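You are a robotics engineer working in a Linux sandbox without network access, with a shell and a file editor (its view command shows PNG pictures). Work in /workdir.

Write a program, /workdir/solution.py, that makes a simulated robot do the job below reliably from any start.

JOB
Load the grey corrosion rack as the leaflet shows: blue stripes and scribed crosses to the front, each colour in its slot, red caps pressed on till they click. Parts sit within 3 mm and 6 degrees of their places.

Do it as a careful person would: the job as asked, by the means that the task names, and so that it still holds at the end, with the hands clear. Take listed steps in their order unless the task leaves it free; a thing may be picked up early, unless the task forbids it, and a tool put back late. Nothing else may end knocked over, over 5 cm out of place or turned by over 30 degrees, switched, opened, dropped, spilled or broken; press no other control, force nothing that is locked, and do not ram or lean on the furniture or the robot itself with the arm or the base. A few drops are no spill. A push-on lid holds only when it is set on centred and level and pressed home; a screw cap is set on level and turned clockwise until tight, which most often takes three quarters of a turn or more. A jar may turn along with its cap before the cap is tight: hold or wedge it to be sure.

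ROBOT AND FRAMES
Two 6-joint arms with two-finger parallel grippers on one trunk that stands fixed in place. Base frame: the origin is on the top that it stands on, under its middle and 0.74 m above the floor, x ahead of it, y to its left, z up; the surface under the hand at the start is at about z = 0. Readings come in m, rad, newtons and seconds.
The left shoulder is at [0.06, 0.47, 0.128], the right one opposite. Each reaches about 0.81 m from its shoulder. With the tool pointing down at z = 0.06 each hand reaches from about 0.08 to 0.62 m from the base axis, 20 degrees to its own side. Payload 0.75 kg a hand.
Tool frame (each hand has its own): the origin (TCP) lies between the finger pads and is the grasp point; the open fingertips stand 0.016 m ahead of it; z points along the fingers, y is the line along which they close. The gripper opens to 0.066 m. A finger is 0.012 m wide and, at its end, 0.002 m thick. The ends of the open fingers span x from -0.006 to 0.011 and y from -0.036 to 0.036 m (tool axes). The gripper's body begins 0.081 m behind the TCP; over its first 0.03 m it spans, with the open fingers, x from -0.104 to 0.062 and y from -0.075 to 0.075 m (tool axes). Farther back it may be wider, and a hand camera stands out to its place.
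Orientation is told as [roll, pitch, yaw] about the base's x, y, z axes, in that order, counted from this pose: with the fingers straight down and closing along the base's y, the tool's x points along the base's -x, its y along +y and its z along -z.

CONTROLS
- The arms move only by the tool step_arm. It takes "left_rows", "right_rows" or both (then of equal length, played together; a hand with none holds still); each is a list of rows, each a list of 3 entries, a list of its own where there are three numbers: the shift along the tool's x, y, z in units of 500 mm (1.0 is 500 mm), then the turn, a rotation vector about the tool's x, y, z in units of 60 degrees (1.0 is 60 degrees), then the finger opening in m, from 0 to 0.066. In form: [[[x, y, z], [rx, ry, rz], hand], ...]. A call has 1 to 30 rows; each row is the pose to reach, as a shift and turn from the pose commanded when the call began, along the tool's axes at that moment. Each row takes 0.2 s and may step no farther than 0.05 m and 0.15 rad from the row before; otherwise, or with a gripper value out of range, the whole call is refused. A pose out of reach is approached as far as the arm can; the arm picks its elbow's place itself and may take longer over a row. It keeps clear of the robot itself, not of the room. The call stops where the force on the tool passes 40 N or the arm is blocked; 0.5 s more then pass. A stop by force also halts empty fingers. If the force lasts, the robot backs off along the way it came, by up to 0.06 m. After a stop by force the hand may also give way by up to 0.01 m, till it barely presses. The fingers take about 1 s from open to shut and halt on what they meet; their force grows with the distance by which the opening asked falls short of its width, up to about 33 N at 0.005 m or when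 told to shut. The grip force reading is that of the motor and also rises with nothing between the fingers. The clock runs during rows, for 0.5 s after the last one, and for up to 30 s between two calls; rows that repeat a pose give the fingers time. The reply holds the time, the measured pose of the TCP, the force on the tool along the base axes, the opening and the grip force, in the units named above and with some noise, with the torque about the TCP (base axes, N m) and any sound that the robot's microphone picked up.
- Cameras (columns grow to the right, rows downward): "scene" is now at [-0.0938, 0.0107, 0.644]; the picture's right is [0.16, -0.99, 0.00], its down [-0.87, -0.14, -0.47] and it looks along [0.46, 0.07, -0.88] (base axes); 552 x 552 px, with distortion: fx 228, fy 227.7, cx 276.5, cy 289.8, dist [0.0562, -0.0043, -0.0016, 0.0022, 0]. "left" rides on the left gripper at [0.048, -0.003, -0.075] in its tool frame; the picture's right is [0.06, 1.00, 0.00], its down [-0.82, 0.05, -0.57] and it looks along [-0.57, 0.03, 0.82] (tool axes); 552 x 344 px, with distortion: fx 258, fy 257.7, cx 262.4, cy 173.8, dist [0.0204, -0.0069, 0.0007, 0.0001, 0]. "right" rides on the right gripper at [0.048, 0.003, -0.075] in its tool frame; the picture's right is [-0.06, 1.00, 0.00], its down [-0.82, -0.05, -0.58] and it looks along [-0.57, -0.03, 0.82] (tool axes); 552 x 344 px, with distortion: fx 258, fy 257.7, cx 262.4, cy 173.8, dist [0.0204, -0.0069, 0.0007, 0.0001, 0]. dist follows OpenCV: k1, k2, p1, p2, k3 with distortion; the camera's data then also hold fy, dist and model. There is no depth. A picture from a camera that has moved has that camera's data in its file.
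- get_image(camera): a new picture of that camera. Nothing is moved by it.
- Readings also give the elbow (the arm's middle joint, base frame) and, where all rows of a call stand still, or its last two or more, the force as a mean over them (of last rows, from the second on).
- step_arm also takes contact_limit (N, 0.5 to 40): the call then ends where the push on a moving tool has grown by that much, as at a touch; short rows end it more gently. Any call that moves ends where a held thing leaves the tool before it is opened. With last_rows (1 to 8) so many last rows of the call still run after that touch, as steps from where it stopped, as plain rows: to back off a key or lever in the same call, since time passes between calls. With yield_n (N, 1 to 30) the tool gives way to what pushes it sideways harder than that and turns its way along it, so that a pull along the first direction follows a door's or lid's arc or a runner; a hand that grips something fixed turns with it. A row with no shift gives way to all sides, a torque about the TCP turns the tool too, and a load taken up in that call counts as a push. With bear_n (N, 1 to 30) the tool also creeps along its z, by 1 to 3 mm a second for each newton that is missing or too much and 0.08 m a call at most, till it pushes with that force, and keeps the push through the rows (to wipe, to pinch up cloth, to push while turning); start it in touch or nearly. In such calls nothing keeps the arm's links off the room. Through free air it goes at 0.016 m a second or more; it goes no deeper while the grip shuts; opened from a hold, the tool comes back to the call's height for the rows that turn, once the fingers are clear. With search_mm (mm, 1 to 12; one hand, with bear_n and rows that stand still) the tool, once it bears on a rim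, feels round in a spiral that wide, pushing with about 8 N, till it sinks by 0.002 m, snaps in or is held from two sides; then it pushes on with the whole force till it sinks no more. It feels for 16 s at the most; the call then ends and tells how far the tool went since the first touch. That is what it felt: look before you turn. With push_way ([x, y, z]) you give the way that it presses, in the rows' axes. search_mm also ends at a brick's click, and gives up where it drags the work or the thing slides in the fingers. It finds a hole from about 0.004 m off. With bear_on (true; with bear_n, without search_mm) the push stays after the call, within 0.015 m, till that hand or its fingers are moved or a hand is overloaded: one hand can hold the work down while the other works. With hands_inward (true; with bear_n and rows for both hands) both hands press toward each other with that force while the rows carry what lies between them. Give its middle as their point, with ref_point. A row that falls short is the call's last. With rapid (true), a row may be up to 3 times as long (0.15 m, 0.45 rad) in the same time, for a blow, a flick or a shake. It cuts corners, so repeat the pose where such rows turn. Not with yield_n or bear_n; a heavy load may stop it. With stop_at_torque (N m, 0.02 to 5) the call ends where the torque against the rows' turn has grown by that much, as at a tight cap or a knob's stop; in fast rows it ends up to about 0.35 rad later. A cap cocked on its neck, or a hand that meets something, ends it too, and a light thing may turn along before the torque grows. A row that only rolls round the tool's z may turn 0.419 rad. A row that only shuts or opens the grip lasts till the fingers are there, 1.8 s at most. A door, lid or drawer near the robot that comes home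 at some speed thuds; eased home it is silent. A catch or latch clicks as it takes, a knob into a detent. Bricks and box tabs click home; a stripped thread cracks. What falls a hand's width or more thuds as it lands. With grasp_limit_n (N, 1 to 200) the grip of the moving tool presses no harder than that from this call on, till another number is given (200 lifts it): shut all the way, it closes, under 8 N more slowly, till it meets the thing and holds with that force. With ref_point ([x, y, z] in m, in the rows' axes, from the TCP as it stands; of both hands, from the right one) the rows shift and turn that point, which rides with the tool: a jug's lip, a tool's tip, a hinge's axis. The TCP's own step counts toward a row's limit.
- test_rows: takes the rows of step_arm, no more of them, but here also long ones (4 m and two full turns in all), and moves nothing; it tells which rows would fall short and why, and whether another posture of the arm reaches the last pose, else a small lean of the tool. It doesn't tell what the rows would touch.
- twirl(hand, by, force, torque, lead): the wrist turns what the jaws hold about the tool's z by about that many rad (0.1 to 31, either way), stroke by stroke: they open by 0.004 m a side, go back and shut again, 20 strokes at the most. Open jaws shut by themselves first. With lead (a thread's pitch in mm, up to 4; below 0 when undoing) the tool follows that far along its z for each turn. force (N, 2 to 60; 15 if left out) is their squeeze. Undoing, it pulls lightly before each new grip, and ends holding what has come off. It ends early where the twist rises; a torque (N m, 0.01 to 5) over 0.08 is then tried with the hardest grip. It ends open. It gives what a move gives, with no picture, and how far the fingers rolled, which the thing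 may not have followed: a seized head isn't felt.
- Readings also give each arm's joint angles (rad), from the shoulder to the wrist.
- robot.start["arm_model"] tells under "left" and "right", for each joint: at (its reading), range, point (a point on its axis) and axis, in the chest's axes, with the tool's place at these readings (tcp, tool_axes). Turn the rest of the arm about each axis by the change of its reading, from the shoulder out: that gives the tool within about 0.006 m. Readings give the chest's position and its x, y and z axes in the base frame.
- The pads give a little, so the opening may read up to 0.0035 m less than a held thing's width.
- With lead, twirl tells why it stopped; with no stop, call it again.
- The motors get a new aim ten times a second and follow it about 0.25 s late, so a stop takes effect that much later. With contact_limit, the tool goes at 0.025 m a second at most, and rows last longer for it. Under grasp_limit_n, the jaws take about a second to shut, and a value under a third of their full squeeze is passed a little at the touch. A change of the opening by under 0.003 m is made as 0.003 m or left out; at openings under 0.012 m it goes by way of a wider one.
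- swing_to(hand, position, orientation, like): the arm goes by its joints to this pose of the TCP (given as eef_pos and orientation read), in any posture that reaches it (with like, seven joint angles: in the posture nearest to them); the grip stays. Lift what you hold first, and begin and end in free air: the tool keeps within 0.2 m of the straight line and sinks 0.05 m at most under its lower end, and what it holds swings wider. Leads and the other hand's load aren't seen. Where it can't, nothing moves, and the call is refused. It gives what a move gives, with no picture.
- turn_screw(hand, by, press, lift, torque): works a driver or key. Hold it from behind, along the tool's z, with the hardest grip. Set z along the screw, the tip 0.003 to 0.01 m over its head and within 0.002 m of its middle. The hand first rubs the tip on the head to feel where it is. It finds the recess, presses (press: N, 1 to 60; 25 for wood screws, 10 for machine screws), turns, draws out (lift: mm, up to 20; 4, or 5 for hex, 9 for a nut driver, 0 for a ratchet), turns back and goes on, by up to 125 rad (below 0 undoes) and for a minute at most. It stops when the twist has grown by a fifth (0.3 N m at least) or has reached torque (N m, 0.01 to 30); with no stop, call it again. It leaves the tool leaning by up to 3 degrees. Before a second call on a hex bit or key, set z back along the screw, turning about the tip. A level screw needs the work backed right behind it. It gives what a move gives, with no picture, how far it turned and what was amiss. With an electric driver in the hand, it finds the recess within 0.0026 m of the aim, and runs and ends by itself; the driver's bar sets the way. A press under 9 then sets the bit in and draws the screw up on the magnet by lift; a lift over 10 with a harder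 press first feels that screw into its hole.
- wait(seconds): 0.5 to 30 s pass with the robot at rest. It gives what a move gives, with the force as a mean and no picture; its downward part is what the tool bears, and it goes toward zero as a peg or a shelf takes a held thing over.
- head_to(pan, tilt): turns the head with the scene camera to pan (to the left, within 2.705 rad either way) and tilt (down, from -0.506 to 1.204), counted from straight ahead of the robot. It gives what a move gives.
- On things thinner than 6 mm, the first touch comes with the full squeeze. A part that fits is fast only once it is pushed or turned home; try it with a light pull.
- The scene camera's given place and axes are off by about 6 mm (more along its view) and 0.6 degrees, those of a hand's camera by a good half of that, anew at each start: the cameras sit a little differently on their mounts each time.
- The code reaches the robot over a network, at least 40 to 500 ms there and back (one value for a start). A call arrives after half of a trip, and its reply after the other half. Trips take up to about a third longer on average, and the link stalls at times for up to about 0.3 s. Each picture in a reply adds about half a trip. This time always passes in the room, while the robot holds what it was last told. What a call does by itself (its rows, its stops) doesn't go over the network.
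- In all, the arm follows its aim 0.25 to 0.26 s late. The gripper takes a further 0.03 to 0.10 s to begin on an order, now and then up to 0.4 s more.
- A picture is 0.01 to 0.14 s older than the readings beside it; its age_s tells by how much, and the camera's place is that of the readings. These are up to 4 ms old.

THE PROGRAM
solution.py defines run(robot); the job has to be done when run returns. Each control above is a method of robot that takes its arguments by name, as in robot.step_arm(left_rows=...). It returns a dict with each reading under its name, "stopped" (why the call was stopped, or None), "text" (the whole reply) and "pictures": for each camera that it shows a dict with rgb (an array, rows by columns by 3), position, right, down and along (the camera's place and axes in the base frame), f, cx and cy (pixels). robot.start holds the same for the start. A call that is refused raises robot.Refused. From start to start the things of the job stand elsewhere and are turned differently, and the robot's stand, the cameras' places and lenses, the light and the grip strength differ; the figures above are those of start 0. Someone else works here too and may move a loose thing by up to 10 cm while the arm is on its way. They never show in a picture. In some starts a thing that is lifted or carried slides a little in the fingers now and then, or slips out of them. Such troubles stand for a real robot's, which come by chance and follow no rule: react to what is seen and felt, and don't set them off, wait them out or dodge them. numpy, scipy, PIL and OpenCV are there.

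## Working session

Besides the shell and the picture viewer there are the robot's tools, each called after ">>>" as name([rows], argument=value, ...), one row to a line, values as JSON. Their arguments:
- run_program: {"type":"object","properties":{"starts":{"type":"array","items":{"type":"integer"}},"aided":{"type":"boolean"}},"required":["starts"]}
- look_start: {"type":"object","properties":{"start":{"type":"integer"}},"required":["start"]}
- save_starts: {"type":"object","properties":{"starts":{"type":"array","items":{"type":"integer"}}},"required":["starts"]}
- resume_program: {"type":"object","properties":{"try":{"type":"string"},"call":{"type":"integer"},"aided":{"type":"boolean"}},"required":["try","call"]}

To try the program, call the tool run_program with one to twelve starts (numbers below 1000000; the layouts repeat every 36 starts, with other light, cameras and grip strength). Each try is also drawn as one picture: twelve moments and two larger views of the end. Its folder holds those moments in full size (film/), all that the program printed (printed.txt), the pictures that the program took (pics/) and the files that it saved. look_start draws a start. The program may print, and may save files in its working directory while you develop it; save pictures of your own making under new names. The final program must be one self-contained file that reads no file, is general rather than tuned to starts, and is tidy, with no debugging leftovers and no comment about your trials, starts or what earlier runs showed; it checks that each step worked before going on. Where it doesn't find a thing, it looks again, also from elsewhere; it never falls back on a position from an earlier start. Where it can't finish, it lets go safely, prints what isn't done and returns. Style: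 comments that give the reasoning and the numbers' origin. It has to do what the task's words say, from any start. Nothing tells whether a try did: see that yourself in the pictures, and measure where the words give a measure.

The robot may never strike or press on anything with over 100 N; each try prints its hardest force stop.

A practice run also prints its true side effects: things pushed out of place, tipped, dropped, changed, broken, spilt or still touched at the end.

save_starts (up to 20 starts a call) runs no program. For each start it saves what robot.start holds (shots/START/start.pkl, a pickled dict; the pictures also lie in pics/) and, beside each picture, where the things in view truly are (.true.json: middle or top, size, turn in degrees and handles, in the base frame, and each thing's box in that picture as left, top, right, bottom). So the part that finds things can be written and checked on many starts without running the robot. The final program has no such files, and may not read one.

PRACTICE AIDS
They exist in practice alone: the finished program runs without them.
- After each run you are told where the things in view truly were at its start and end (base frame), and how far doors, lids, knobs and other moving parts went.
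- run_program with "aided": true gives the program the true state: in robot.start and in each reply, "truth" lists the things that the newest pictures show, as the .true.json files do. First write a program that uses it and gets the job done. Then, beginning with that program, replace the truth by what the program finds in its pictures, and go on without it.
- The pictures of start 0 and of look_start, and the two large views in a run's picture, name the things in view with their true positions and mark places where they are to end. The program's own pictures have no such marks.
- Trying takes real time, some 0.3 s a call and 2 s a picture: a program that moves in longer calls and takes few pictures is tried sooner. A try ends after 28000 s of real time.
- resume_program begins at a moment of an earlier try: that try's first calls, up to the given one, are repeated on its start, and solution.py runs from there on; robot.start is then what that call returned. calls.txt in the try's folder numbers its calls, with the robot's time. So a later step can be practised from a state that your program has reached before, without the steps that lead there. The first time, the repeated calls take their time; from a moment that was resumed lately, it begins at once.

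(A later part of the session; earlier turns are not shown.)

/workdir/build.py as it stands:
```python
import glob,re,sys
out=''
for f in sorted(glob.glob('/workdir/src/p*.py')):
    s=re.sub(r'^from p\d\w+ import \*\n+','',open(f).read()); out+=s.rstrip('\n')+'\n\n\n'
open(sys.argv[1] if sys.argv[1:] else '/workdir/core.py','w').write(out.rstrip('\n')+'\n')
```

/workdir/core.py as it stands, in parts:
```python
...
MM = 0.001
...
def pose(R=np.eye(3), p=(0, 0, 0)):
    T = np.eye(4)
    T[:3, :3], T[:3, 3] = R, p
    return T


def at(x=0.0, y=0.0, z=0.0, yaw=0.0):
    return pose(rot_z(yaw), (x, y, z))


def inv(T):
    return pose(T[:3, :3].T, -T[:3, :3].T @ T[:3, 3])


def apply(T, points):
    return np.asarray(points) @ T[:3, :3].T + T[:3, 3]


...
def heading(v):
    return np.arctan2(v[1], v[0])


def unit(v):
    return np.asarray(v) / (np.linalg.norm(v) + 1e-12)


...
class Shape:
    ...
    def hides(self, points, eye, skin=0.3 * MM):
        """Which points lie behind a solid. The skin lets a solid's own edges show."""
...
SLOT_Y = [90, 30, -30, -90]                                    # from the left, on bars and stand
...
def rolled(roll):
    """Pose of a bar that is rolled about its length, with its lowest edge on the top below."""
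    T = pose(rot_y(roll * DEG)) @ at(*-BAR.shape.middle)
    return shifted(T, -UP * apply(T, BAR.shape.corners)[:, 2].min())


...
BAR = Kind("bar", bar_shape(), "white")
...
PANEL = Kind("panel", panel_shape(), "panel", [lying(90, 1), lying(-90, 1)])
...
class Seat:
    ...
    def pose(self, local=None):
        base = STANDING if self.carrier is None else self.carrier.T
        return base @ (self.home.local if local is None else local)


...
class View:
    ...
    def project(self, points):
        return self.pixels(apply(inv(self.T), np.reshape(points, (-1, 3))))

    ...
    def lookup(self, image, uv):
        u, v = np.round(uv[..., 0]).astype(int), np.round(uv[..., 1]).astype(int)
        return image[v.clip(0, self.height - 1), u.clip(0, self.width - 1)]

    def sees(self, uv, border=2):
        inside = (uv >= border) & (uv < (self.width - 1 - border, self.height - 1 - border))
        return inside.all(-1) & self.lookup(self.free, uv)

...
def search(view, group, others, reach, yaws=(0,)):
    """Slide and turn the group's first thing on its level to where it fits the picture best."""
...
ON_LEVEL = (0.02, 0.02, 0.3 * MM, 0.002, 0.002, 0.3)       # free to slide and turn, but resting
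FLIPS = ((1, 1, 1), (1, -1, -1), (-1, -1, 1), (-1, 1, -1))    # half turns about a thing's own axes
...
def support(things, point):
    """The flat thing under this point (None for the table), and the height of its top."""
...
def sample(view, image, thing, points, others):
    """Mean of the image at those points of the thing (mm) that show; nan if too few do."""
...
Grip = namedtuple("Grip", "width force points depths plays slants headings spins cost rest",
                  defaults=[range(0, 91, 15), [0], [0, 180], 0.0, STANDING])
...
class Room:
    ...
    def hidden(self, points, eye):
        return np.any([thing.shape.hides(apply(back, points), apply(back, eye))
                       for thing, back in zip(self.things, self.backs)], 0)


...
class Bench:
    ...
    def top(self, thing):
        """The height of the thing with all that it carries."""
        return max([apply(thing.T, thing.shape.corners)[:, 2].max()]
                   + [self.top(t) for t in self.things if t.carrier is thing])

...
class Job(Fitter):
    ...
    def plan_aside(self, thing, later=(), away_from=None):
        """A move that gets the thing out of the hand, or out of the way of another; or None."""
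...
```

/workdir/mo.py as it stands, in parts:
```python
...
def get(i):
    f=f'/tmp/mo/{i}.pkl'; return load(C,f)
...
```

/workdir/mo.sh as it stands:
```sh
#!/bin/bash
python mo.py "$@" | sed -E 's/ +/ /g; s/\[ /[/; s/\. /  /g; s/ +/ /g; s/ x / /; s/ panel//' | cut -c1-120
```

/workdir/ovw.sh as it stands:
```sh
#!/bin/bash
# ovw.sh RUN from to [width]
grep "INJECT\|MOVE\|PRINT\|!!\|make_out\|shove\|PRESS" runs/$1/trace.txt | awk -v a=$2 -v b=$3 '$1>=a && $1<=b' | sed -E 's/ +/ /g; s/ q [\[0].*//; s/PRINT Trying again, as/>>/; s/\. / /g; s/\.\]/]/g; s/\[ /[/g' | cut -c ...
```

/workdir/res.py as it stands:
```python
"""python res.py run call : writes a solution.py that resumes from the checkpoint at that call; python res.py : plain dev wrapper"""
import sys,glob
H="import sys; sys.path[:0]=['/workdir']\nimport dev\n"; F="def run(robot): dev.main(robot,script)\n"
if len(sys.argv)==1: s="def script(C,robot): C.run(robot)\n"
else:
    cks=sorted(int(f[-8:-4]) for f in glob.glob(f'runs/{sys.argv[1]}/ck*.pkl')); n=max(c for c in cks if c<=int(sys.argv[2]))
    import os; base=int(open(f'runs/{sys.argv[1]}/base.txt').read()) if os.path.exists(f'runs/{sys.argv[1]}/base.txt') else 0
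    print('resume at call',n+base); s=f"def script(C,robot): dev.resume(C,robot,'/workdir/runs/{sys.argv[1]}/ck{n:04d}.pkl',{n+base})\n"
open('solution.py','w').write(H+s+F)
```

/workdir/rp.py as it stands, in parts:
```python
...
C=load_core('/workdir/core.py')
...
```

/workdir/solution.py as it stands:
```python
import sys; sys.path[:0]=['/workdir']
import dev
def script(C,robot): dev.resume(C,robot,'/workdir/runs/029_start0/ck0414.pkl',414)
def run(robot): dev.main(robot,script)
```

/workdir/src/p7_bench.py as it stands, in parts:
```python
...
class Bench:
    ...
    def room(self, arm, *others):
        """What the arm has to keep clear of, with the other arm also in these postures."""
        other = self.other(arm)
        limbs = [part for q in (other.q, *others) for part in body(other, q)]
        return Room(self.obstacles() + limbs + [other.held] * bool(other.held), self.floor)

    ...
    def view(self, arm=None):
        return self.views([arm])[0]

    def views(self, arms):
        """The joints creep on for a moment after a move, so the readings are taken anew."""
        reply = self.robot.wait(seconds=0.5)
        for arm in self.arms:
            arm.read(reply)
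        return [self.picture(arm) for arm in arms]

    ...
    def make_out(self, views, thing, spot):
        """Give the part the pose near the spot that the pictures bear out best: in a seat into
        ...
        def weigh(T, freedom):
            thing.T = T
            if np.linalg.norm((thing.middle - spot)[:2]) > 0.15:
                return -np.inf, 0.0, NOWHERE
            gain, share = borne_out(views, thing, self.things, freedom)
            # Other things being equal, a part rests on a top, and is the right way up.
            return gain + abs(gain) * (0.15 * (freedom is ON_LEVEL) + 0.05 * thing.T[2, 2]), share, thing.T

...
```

View /workdir/v/a.png

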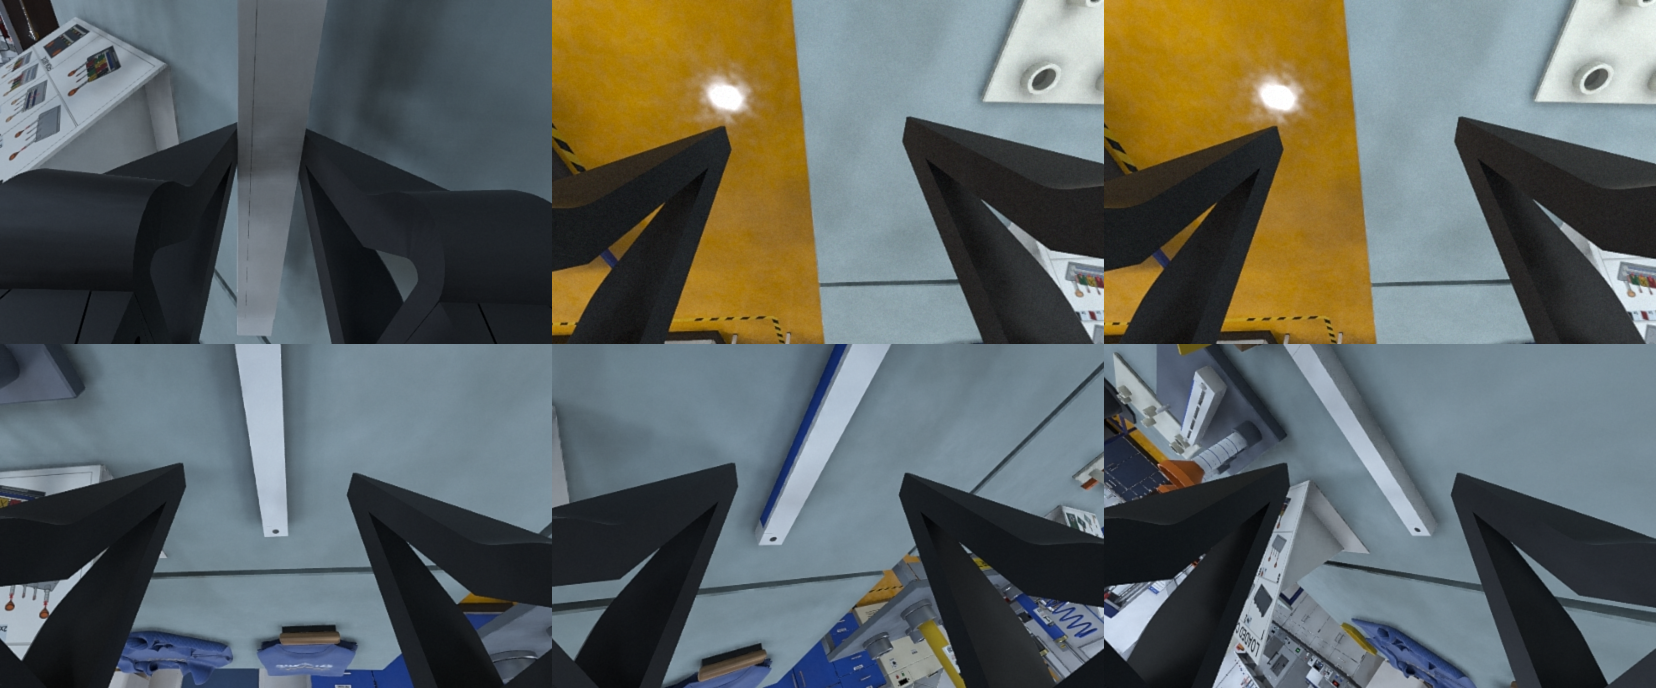

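```bash
cd /workdir && python - <<'E'
import cv2,numpy as np
ims=[]
for n in ('531_left','534_left','537_left','540_left','543_left','555_left'):
    im=cv2.imread(f'runs/030_start0/pics/{n}.png').astype(np.float32)
    ims.append((255*(im/255)**0.6).astype(np.uint8))
cv2.imwrite('v/a.png',np.vstack([np.hstack(ims[:3]),np.hstack(ims[3:])]))
E
```

```text
(no output)
```

View /workdir/v/a.png

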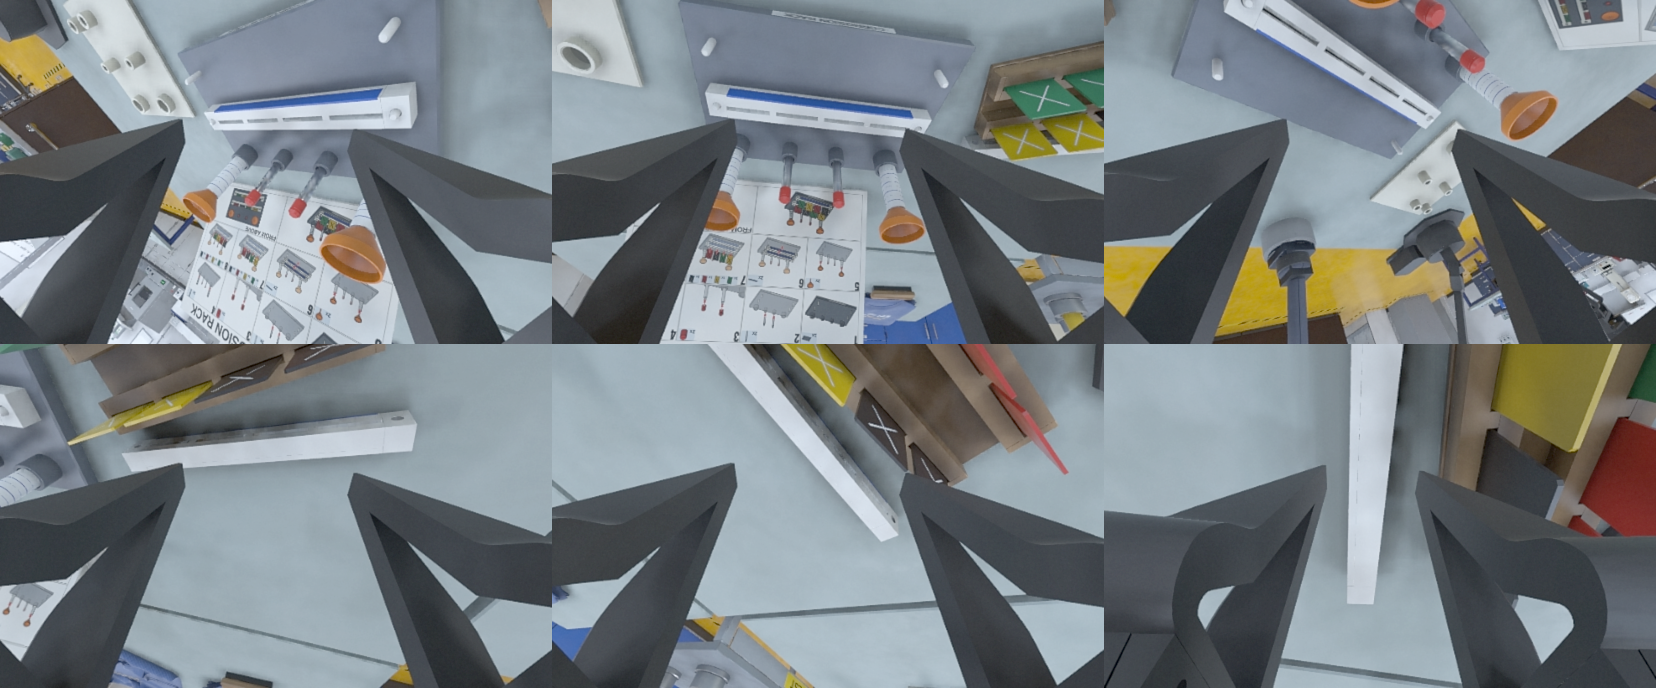

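```bash
cd /workdir && cat > sl3.py <<'E'
import sys; sys.argv=['x']
from mo import *
def f(i):
    j,V,t,spot=get(i); s=j.make_out(V,t,spot); c=t.T@C.at(*t.shape.middle); out=[]
    for v in V:
        for fl in C.FLIPS[:2]:
            T=c@C.pose(np.diag(fl))@C.at(*-t.shape.middle); cs=C.unit(v.eye-t.middle)@T[:3,2]
            if cs>0.1:
                x,y=np.mgrid[-18:18:0.5,-145:145:0.5]; P=C.apply(T,np.c_[x.ravel(),y.ravel(),x.ravel()*0+22]*1e-3)
                uv=v.project(P).reshape(*x.shape,2).astype(np.float32); im=cv2.remap(v.rgb,uv,None,cv2.INTER_LINEAR)
                im=(im/np.median(im[10:-10])*130).clip(0,255).astype(np.uint8)[...,::-1].copy(); cv2.putText(im,f'{i} {cs:.2f}',(2,12),0,.4,(0,255,255)); out.append(im)
    return out
with mp.Pool(2) as p: R=[im for r in p.map(f,[66,67,77,79,76,6],1) for im in r]
R+=[R[0]*0]*(-len(R)%2); cv2.imwrite('v/a.png',np.vstack([np.hstack(R[k:k+2]) for k in range(0,len(R),2)]))
E
python sl3.py
```

```text
(no output)
```

View /workdir/v/a.png

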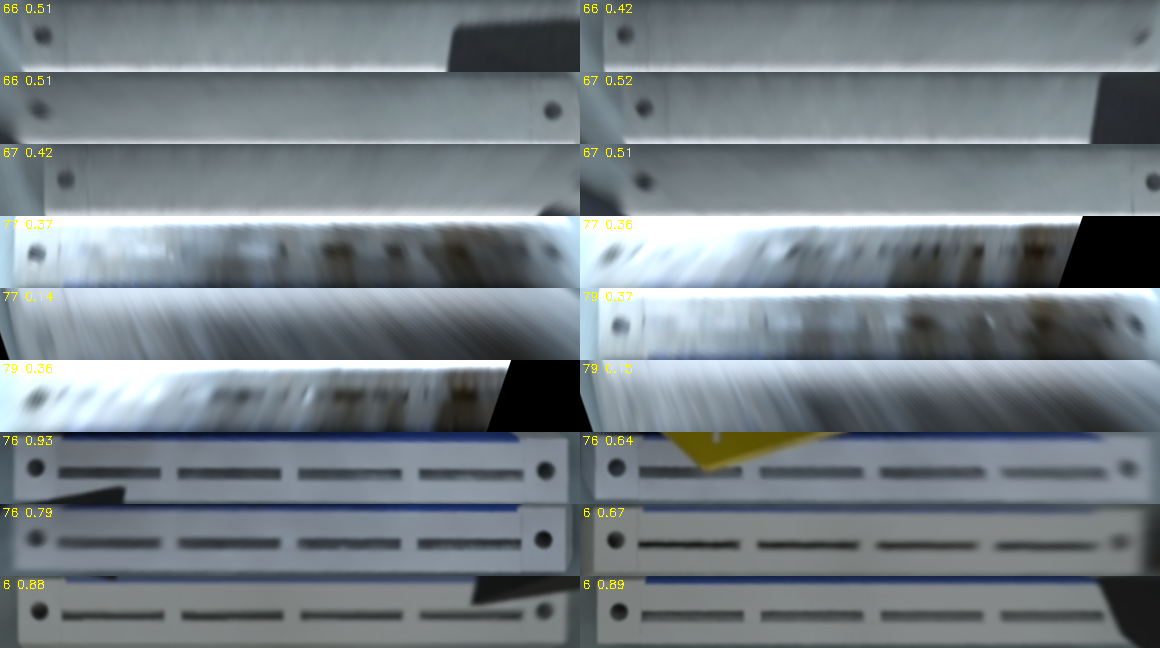

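```bash
cd /workdir && python pa.py <<'E'
@@ 5
    """Above 0 if the bar's top shows its slots, below 0 if it is plain, nan if the picture cannot
...
def orient(views, panel, things):
====
    """Above 0 if the bar's top shows its slots, below 0 if it is plain, nan if the picture cannot
    tell. In shade the slots are hardly darker than the rest, but a plain face is even to 2 %."""
    middle, uneven = np.array([(x, y + d, 22) for y in SLOT_Y for d in range(-20, 21, 4) for x in (-1, 2)]), []
    light = np.log(view.rgb.sum(-1) + 12)
    for points in np.split(middle, len(middle)):
        slot, *beside = (sample(view, light, bar, points + (x, 0, 0), others + view.limbs) for x in (0, -7, 7))
        uneven.append(abs(slot - np.mean(beside)))
    return np.nanmean(uneven) if unit(view.eye - bar.middle) @ bar.T[:3, 2] > 0.25 else np.nan


E
cat > sl.py <<'E'
import sys; I=[int(a) for a in sys.argv[1:]]; sys.argv=['x']
from mo import *
def f(i):
    j,V,t,spot=get(i); sl=C.slotted; C.slotted=lambda v,b,o:(-1 if C.unit(v.eye-b.middle)@b.T[:3,2]>.25 and i in (66,67,68,77,78,79,80) else 0); s=j.make_out(V,t,spot); c=t.T@C.at(*t.shape.middle); T0=t.T; out=f'{i} {s:.2f} {t.T[:3,2].round(2)}'
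    for fl in C.FLIPS:
        t.T=c@C.pose(np.diag(fl))@C.at(*-t.shape.middle)
        out+=' | '+' '.join(f'{sl(v,t,j.things):.3f}' for v in V).replace('nan','-')
    return out
with mp.Pool(2) as p: print('\n'.join(p.map(f,I,1)))
E
python sl.py 6 30 66 67 68 77 78 79 80 2>&1 | grep -v Warn
```

```text
6 0.76 [ 0. -0.  1.] | 0.531 0.545 0.402 | - - - | 0.483 0.525 0.378 | - - -
30 0.87 [-0.  0.  1.] | 0.635 0.282 0.537 | - - - | 0.579 0.267 0.542 | - - -
66 0.80 [ 0.9 -0.3 -0. ] | 0.000 0.000 0.000 | 0.000 0.000 0.000 | 0.000 0.000 0.000 | 0.000 0.000 0.000
67 0.75 [ 0.9 -0.3 -0. ] | 0.000 0.000 0.000 | 0.000 0.000 0.000 | 0.000 0.000 0.000 | 0.000 0.000 0.000
68 0.73 [ 0.9 -0.3 -0. ] | 0.000 0.000 0.000 | -1.000 -1.000 -1.000 | 0.000 0.000 0.000 | -1.000 -1.000 -1.000
77 0.80 [ 1.   0.2 -0. ] | 0.000 0.000 0.000 | -1.000 -1.000 0.000 | 0.000 0.000 0.000 | -1.000 -1.000 0.000
78 0.76 [ 1.   0.2 -0. ] | 0.000 0.000 0.000 | -1.000 -1.000 0.000 | 0.000 0.000 0.000 | -1.000 -1.000 0.000
79 0.79 [1.  0.2 0. ] | 0.000 0.000 0.000 | -1.000 -1.000 0.000 | 0.000 0.000 0.000 | -1.000 -1.000 0.000
80 0.80 [1.  0.2 0. ] | 0.000 0.000 0.000 | -1.000 -1.000 0.000 | 0.000 0.000 0.000 | -1.000 -1.000 0.000
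```

```bash
cd /workdir && sed -i 's/^def f(i):/SL=C.slotted\ndef f(i):/; s/sl=C.slotted;/sl=SL;/; s/ in (66,67,68,77,78,79,80)/ > 60/' sl.py && python sl.py 66 67 68 77 78 79 80 2>&1 | grep -v Warn
```

```text
66 0.80 [ 0.9 -0.3 -0. ] | - - - | 0.017 0.016 0.019 | - - - | 0.017 0.017 0.018
67 0.75 [ 0.9 -0.3 -0. ] | - - - | 0.022 0.027 0.029 | - - - | 0.022 0.027 0.031
68 0.73 [ 0.9 -0.3 -0. ] | - - - | 0.035 0.034 0.046 | - - - | 0.034 0.035 0.044
77 0.80 [ 1.   0.2 -0. ] | - - - | 0.146 0.137 - | - - - | 0.147 0.142 -
78 0.76 [ 1.   0.2 -0. ] | - - - | 0.099 0.136 - | - - - | 0.097 0.137 -
79 0.79 [1.  0.2 0. ] | - - - | 0.112 0.197 - | - - - | 0.116 0.201 -
80 0.80 [1.  0.2 0. ] | - - - | 0.111 0.139 - | - - - | 0.115 0.140 -
```

```bash
cd /workdir && python pa.py <<'E'
@@ 5
    """Above 0 if the bar's top shows its slots, below 0 if it is plain, nan if the picture cannot
...
def read_panel(view, panel, others):
====
    """Above 0 if the bar's top shows its slots, below 0 if it is plain, nan if the picture cannot
    tell. In shade the slots differ from the rest by only 10 %, but a plain face is even to 3 %."""
    if unit(view.eye - bar.middle) @ bar.T[:3, 2] < 0.25:
        return np.nan
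    slots = np.array([(x, y + d, 22) for x, y, d in product((-1, 2), SLOT_Y, range(-20, 21, 4))])
    light, others = np.log(view.rgb.sum(-1) + 12), others + view.limbs
    front, middle, rear = (samples(view, light, bar, slots + (x, 0, 0), others) for x in (-7, 0, 7))
    return average(np.abs(middle - (front + rear) / 2)) - 0.06


def orient(views, thing, things):
    """Four poses of a panel or a bar have the same outline; take the one that agrees with its marks."""
    centred, results = thing.T @ at(*thing.shape.middle), []
    marked = crossed if thing.kind is PANEL else slotted
    for flip in FLIPS:
        thing.T = centred @ pose(np.diag(flip)) @ at(*-thing.shape.middle)
        evidence = np.nansum([marked(view, thing, things) for view in views])
        results.append((evidence + 0.02 * thing.T[2, 2] + 0.01 * min(flip), thing.T))
    thing.T = max(results, key=lambda result: result[0])[1]


@@ 5
def sample(view, image, thing, points, others):
...
def read_stripe(view, bar, others):
====
def samples(view, image, thing, points, others):
    """The image's values at these points of the thing (mm); nan where they are hidden."""
    points = apply(thing.T, np.array(points) * MM)
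    uv = view.project(points)
    shown = view.sees(uv)
    for other in others:
        back = inv(other.T)
        shown &= ~other.shape.hides(apply(back, points), apply(back, view.eye))
    return np.where(shown, view.lookup(image, uv), np.nan)


def average(values):
    """Mean of the values that are known; nan if too few are."""
    return np.nanmean(values) if np.isfinite(values).mean() > 0.3 else np.nan


def sample(view, image, thing, points, others):
    return average(samples(view, image, thing, points, others))


@@ 5
def on_its_sides(T, things):
...
def samples(
====
def overturned(T, things):
    """The poses of a bar at T if it has rolled onto a side or onto its top."""
    middle = apply(T, BAR.shape.middle)
    spot = at(*middle[:2], support(things, middle)[1], heading(T[:3, 1]) - np.pi / 2)
    return [spot @ rolled(roll) for roll in (90, -90, 180)]


@@ 7
            for side in [side for T in resting for side in on_its_sides(T, self.things)]:
                thing.T = side
                search(views[0], [thing], self.things, 0.05)
                results += [weigh(T, ON_LEVEL) for T in (side, thing.T)]
        _, share, thing.T = best()
        if thing.kind is PANEL:
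====
            for guess in [guess for T in resting for guess in overturned(T, self.things)]:
                thing.T = guess
                search(views[0], [thing], self.things, 0.05)
                results += [weigh(T, ON_LEVEL) for T in (guess, thing.T)]
        _, share, thing.T = best()
        if thing.kind in (PANEL, BAR):
@@ 6
          *(Grip(22, 33, [(0, 21), (30, 21), (-30, 21)], [8, 11], [7, 4], [0, 20, 40], [90, -90], rest=rolled(roll))
            for roll in (90, -90))],                                                       # fallen on its side
====
          *(Grip(width, 33, [(0, z), (30, z), (-30, z)], [8, 12], [7, 4], [0, 20, 40], [90, -90], rest=rolled(roll))
            for width, z, roll in ((22, 21, 90), (22, 21, -90), (31, 13, 180)))],          # overturned
@@ 9
        if kind is BAR and abs(thing.T[2, 0]) > 0.5:
...
        found = []
====
        # An overturned bar is stood on an edge, from which it falls: onto its base if it leans by
        # under 54 degrees. From its top it goes onto a side first, held high to give the hand room.
        if kind is BAR and thing.T[2, 2] < -0.7:
            rests = [at(z=0.02) @ rolled(roll) for roll in (115, -115)]
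        elif kind is BAR and thing.T[2, 2] < 0.7:
            rests = [rolled(-40 * np.sign(thing.T[2, 0]))]
@@ 9
            plan = thing.kind is BAR and abs(thing.T[2, 0]) > 0.5 and self.plan_aside(thing)
====
            plan = thing.kind is BAR and thing.T[2, 2] < 0.7 and self.plan_aside(thing)
@@ 8
        if thing.kind is BAR and abs(thing.T[2, 0]) > 0.5:
====
        if thing.kind is BAR and thing.T[2, 2] < 0.85:
E
grep -n "sample(" src/*.py | grep -v "def " | cut -c1-140; ./mo.sh bar; python mo.py build 030_start0; python res.py 030_start0 107
```

```text
src/p5_find.py:284:    blue = sample(view, view.colours["blue"], bar, [(16 * side, y, 13) for y in range(-100, 101, 5)], others)
src/p5_find.py:304:    return sample(view, blue, panel, cross, others) / sample(view, blue, panel, plain_spots(x), others) - 1.25
src/p5_find.py:332:    shares = [sample(view, view.colours[name], panel, plain_spots(x), others) for name in PANEL_COLOURS]
 6 5/14 bar 0.57->0.76 [183 44 13.] [0.02, -0.0, 1.0] moved 8 16s
 7 5/14 bar 0.41->0.68 [250 -152 39.] [-0.03, 0.04, 1.0] moved 31 26s
12 5/15 bar 0.83->0.87 [374 388 11.] [-0.0, 0.0, 1.0] moved 9 18s
22 5/16 bar 0.81->0.85 [490 350 11.] [-0.0, 0.0, 1.0] moved 1 16s
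30 5/17 bar 0.73->0.87 [504 217 11.] [-0.0, 0.0, 1.0] moved 60 16s
38 5/18 bar 0.91->0.87 [573 343 11.] [-0.0, -0.0, 1.0] moved 1 16s
39 5/18 bar 0.93->0.85 [442 305 11.] [0.0, 0.0, 1.0] moved 1 17s
48 5/19 bar 0.95->0.84 [550 239 13.] [-0.07, 0.02, 1.0] moved 1 21s
56 5/20 bar 0.46->0.83 [285 -113 63.] [-0.02, -0.0, 1.0] seat askew moved 26 26s
66 5/21 bar 0.43->0.80 [458 224 15.] [0.95, -0.31, -0.0] moved 24 19s
67 5/21 bar 0.38->0.73 [459 234 20.] [-0.26, 0.09, 0.96] moved 17 19s
68 5/21 bar 0.45->0.70 [452 214 20.] [-0.27, 0.07, 0.96] moved 24 18s
76 9/0 bar 0.86->0.77 [375 459 12.] [-0.0, -0.0, 1.0] moved 0 16s
77 9/0 bar 0.90->0.75 [362 463 15.] [-0.97, -0.23, -0.0] moved 25 16s
78 9/0 bar 0.91->0.73 [361 466 15.] [-0.97, -0.23, -0.0] moved 25 15s
79 9/0 bar 0.93->0.74 [361 467 15.] [-0.97, -0.23, -0.0] moved 16 16s
80 9/0 bar 0.94->0.74 [362 463 15.] [-0.97, -0.23, -0.0] moved 16 15s
84
resume at call 521
```

```bash
cd /workdir && python pa.py <<'E'
@@ 5
    light, others = np.log(view.rgb.sum(-1) + 12), others + view.limbs
====
    light, others = np.log(view.rgb[..., 2] + 4), others + view.limbs      # the stripe fades in blue
E
./mo.sh 66 67 68 77 78 79 80 81 82 83; python res.py 030_start0 107
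```

```text
66 5/21 bar 0.43->0.80 [458 224 15.] [0.95, -0.31, -0.0] moved 24 19s
67 5/21 bar 0.38->0.73 [459 234 20.] [-0.26, 0.09, 0.96] moved 17 18s
68 5/21 bar 0.45->0.70 [452 214 20.] [-0.27, 0.07, 0.96] moved 24 18s
77 9/0 bar 0.90->0.75 [362 463 15.] [-0.97, -0.23, -0.0] moved 25 15s
78 9/0 bar 0.91->0.73 [361 466 15.] [-0.97, -0.23, -0.0] moved 25 15s
79 9/0 bar 0.93->0.74 [361 467 15.] [-0.97, -0.23, -0.0] moved 16 14s
80 9/0 bar 0.94->0.74 [362 463 15.] [-0.97, -0.23, -0.0] moved 16 14s
81 0/0 bar 0.44->0.44 [326 73 40.] [-0.91, -0.0, -0.42] moved 0 14s
82 0/0 bar 0.54->0.66 [519 403 11.] [0.0, -0.0, -1.0] moved 11 13s
83 0/0 bar 0.54->0.63 [526 398 11.] [-0.0, -0.0, -1.0] moved 13 14s
resume at call 521
```

```bash
cd /workdir && python pa.py <<'E'
@@ 5
    light, others = np.log(view.rgb[..., 2] + 4), others + view.limbs      # the stripe fades in blue
...
def orient(views, thing, things):
====
    light, others = np.log(view.rgb.sum(-1) + 12), others + view.limbs
    front, middle, rear = (samples(view, light, bar, slots + (x, 0, 0), others) for x in (-7, 0, 7))
    striped = samples(view, view.colours["blue"], bar, slots, others)
    return average(np.abs(middle - (front + rear) / 2) - striped) - 0.06


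E
./mo.sh 6 7 30 56 66 67 68 76 77 78 79 80 82 83; python res.py 030_start0 107
```

```text
 6 5/14 bar 0.57->0.76 [183 44 13.] [0.02, -0.0, 1.0] moved 8 15s
 7 5/14 bar 0.41->0.68 [250 -152 39.] [-0.03, 0.04, 1.0] moved 31 22s
30 5/17 bar 0.73->0.87 [504 217 11.] [-0.0, 0.0, 1.0] moved 60 15s
56 5/20 bar 0.46->0.83 [285 -113 63.] [-0.02, -0.0, 1.0] seat askew moved 26 22s
66 5/21 bar 0.43->0.80 [458 224 15.] [0.95, -0.31, -0.0] moved 24 16s
67 5/21 bar 0.38->0.73 [459 234 20.] [-0.26, 0.09, 0.96] moved 17 16s
68 5/21 bar 0.45->0.70 [452 214 20.] [-0.27, 0.07, 0.96] moved 24 15s
76 9/0 bar 0.86->0.77 [375 459 12.] [-0.0, -0.0, 1.0] moved 0 14s
77 9/0 bar 0.90->0.75 [362 463 15.] [-0.97, -0.23, -0.0] moved 25 14s
78 9/0 bar 0.91->0.73 [361 466 15.] [-0.97, -0.23, -0.0] moved 25 14s
79 9/0 bar 0.93->0.74 [361 467 15.] [-0.97, -0.23, -0.0] moved 16 13s
80 9/0 bar 0.94->0.74 [362 463 15.] [-0.97, -0.23, -0.0] moved 16 14s
82 0/0 bar 0.54->0.66 [519 403 11.] [0.0, -0.0, -1.0] moved 11 13s
83 0/0 bar 0.54->0.63 [526 398 11.] [-0.0, -0.0, -1.0] moved 13 13s
resume at call 521
```

```bash
cd /workdir && python pa.py <<'E'
@@ 5
    light, others = np.log(view.rgb.sum(-1) + 12), others + view.limbs
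...
def orient(views, thing, things):
====
    (front, middle, rear), blue = ([samples(view, image, bar, slots + (x, 0, 0), others + view.limbs) for x in (-7, 0, 7)]
                                   for image in (np.log(view.rgb.sum(-1) + 12), view.colours["blue"]))
    return average(np.abs(middle - (front + rear) / 2) - np.max(blue, 0)) - 0.06


E
./mo.sh 6 7 30 56 66 67 68 76 77 79 82; python res.py 030_start0 107
```

```text
 6 5/14 bar 0.57->0.76 [183 44 13.] [0.02, -0.0, 1.0] moved 8 16s
 7 5/14 bar 0.41->0.68 [250 -152 39.] [-0.03, 0.04, 1.0] moved 31 23s
30 5/17 bar 0.73->0.87 [504 217 11.] [-0.0, 0.0, 1.0] moved 60 15s
56 5/20 bar 0.46->0.83 [285 -113 63.] [-0.02, -0.0, 1.0] seat askew moved 26 24s
66 5/21 bar 0.43->0.80 [458 224 15.] [0.95, -0.31, -0.0] moved 24 18s
67 5/21 bar 0.38->0.75 [455 214 15.] [0.95, -0.31, -0.0] moved 15 17s
68 5/21 bar 0.45->0.73 [453 208 15.] [0.95, -0.31, -0.0] moved 24 17s
76 9/0 bar 0.86->0.77 [375 459 12.] [-0.0, -0.0, 1.0] moved 0 15s
77 9/0 bar 0.90->0.75 [362 463 15.] [-0.97, -0.23, -0.0] moved 25 15s
79 9/0 bar 0.93->0.74 [361 467 15.] [-0.97, -0.23, -0.0] moved 16 15s
82 0/0 bar 0.54->0.66 [519 403 11.] [0.0, -0.0, -1.0] moved 11 14s
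resume at call 521
```

>>> resume_program(try="030_start0", call=521)

```text
start 0: the program ran to its end; ended at 1708 s after 202 calls; force stops 0; side effects: none; picture: runs/031_start0/film.png
truly, at the start (base frame, m): slotted bar middle [0.429, 0.463, 0.011], turned -95.0 degrees; slotted bar middle [0.513, 0.424, 0.011], turned -92.0 degrees; scribed panel middle [0.277, 0.519, 0.051], turned -68.0 degrees; scribed panel middle [0.218, 0.496, 0.051], turned -68.0 degrees; scribed panel middle [0.322, 0.408, 0.051], turned -68.0 degrees; scribed panel middle [0.262, 0.384, 0.051], turned -68.0 degrees; scribed panel middle [0.344, 0.352, 0.051], turned -68.0 degrees; scribed panel middle [0.284, 0.328, 0.051], turned -68.0 degrees; scribed panel middle [0.299, 0.464, 0.051], turned -68.0 degrees; scribed panel middle [0.24, 0.44, 0.051], turned -68.0 degrees; rod sample middle [0.163, -0.244, 0.057], turned -95.0 degrees; measuring tube middle [0.328, -0.185, 0.06], turned -95.0 degrees; fog funnel middle [0.218, -0.155, 0.046], turned 176.0 degrees; rod sample middle [0.159, -0.294, 0.057], turned -95.0 degrees; measuring tube middle [0.32, -0.28, 0.06], turned -95.0 degrees; fog funnel middle [0.475, -0.324, 0.036], turned -47.0 degrees
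truly, at the end (base frame, m): slotted bar middle [0.319, 0.086, 0.042], turned 90.0 degrees; slotted bar middle [0.354, 0.095, 0.034], turned -90.0 degrees; scribed panel middle [0.277, 0.519, 0.051], turned -68.0 degrees; scribed panel middle [0.218, 0.496, 0.051], turned -68.0 degrees; scribed panel middle [0.363, 0.186, 0.064], turned -90.0 degrees; scribed panel middle [0.262, 0.384, 0.051], turned -68.0 degrees; scribed panel middle [0.344, 0.352, 0.051], turned -68.0 degrees; scribed panel middle [0.284, 0.328, 0.051], turned -68.0 degrees; scribed panel middle [0.299, 0.464, 0.051], turned -68.0 degrees; scribed panel middle [0.24, 0.44, 0.051], turned -68.0 degrees; rod sample middle [0.43, 0.06, 0.07], turned -132.0 degrees; measuring tube middle [0.43, 0.207, 0.073], turned -90.0 degrees; fog funnel middle [0.43, 0.207, 0.121], turned -140.0 degrees; rod sample middle [0.43, 0.13, 0.07], turned -166.0 degrees; measuring tube middle [0.43, -0.017, 0.073], turned -90.0 degrees; fog funnel middle [0.43, -0.017, 0.121], turned -17.0 degrees
Trying again, as the left arm has no free way. x39; Not done: bars, panels of the rear row, panels of the front row. x1
```

```bash
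cd /workdir && ./ovw.sh 031_start0 0 720 170 | head -24
```

```text
 13 1225 make_out bar 0.69 [518.7 402.7 10.9] [0.0, -0.0, -1.0] cpu 11.5
 19 1249 MOVE left bar [519 403 22] -> [310 80 66] cost 1.4 (g0.7 pick 0.2 put 0.6) slant 160 cam high open 45 depth 0
 47 1333 >> the left arm has no free way.
 48 1334 >> the left arm has no free way.
 49 1336 >> the left arm has no free way.
 50 1337 >> the left arm has no free way.
 51 1339 >> the left arm has no free way.
 52 1340 >> the left arm has no free way.
 53 1342 >> the left arm has no free way.
 54 1343 >> the left arm has no free way.
 55 1344 >> the left arm has no free way.
 56 1346 >> the left arm has no free way.
 57 1347 >> the left arm has no free way.
 58 1349 >> the left arm has no free way.
 59 1350 >> the left arm has no free way.
 60 1352 >> the left arm has no free way.
 61 1353 >> the left arm has no free way.
 62 1354 >> the left arm has no free way.
 63 1356 >> the left arm has no free way.
 64 1358 >> the left arm has no free way.
 65 1359 >> the left arm has no free way.
 66 1361 >> the left arm has no free way.
 67 1362 >> the left arm has no free way.
 68 1364 >> the left arm has no free way.
```

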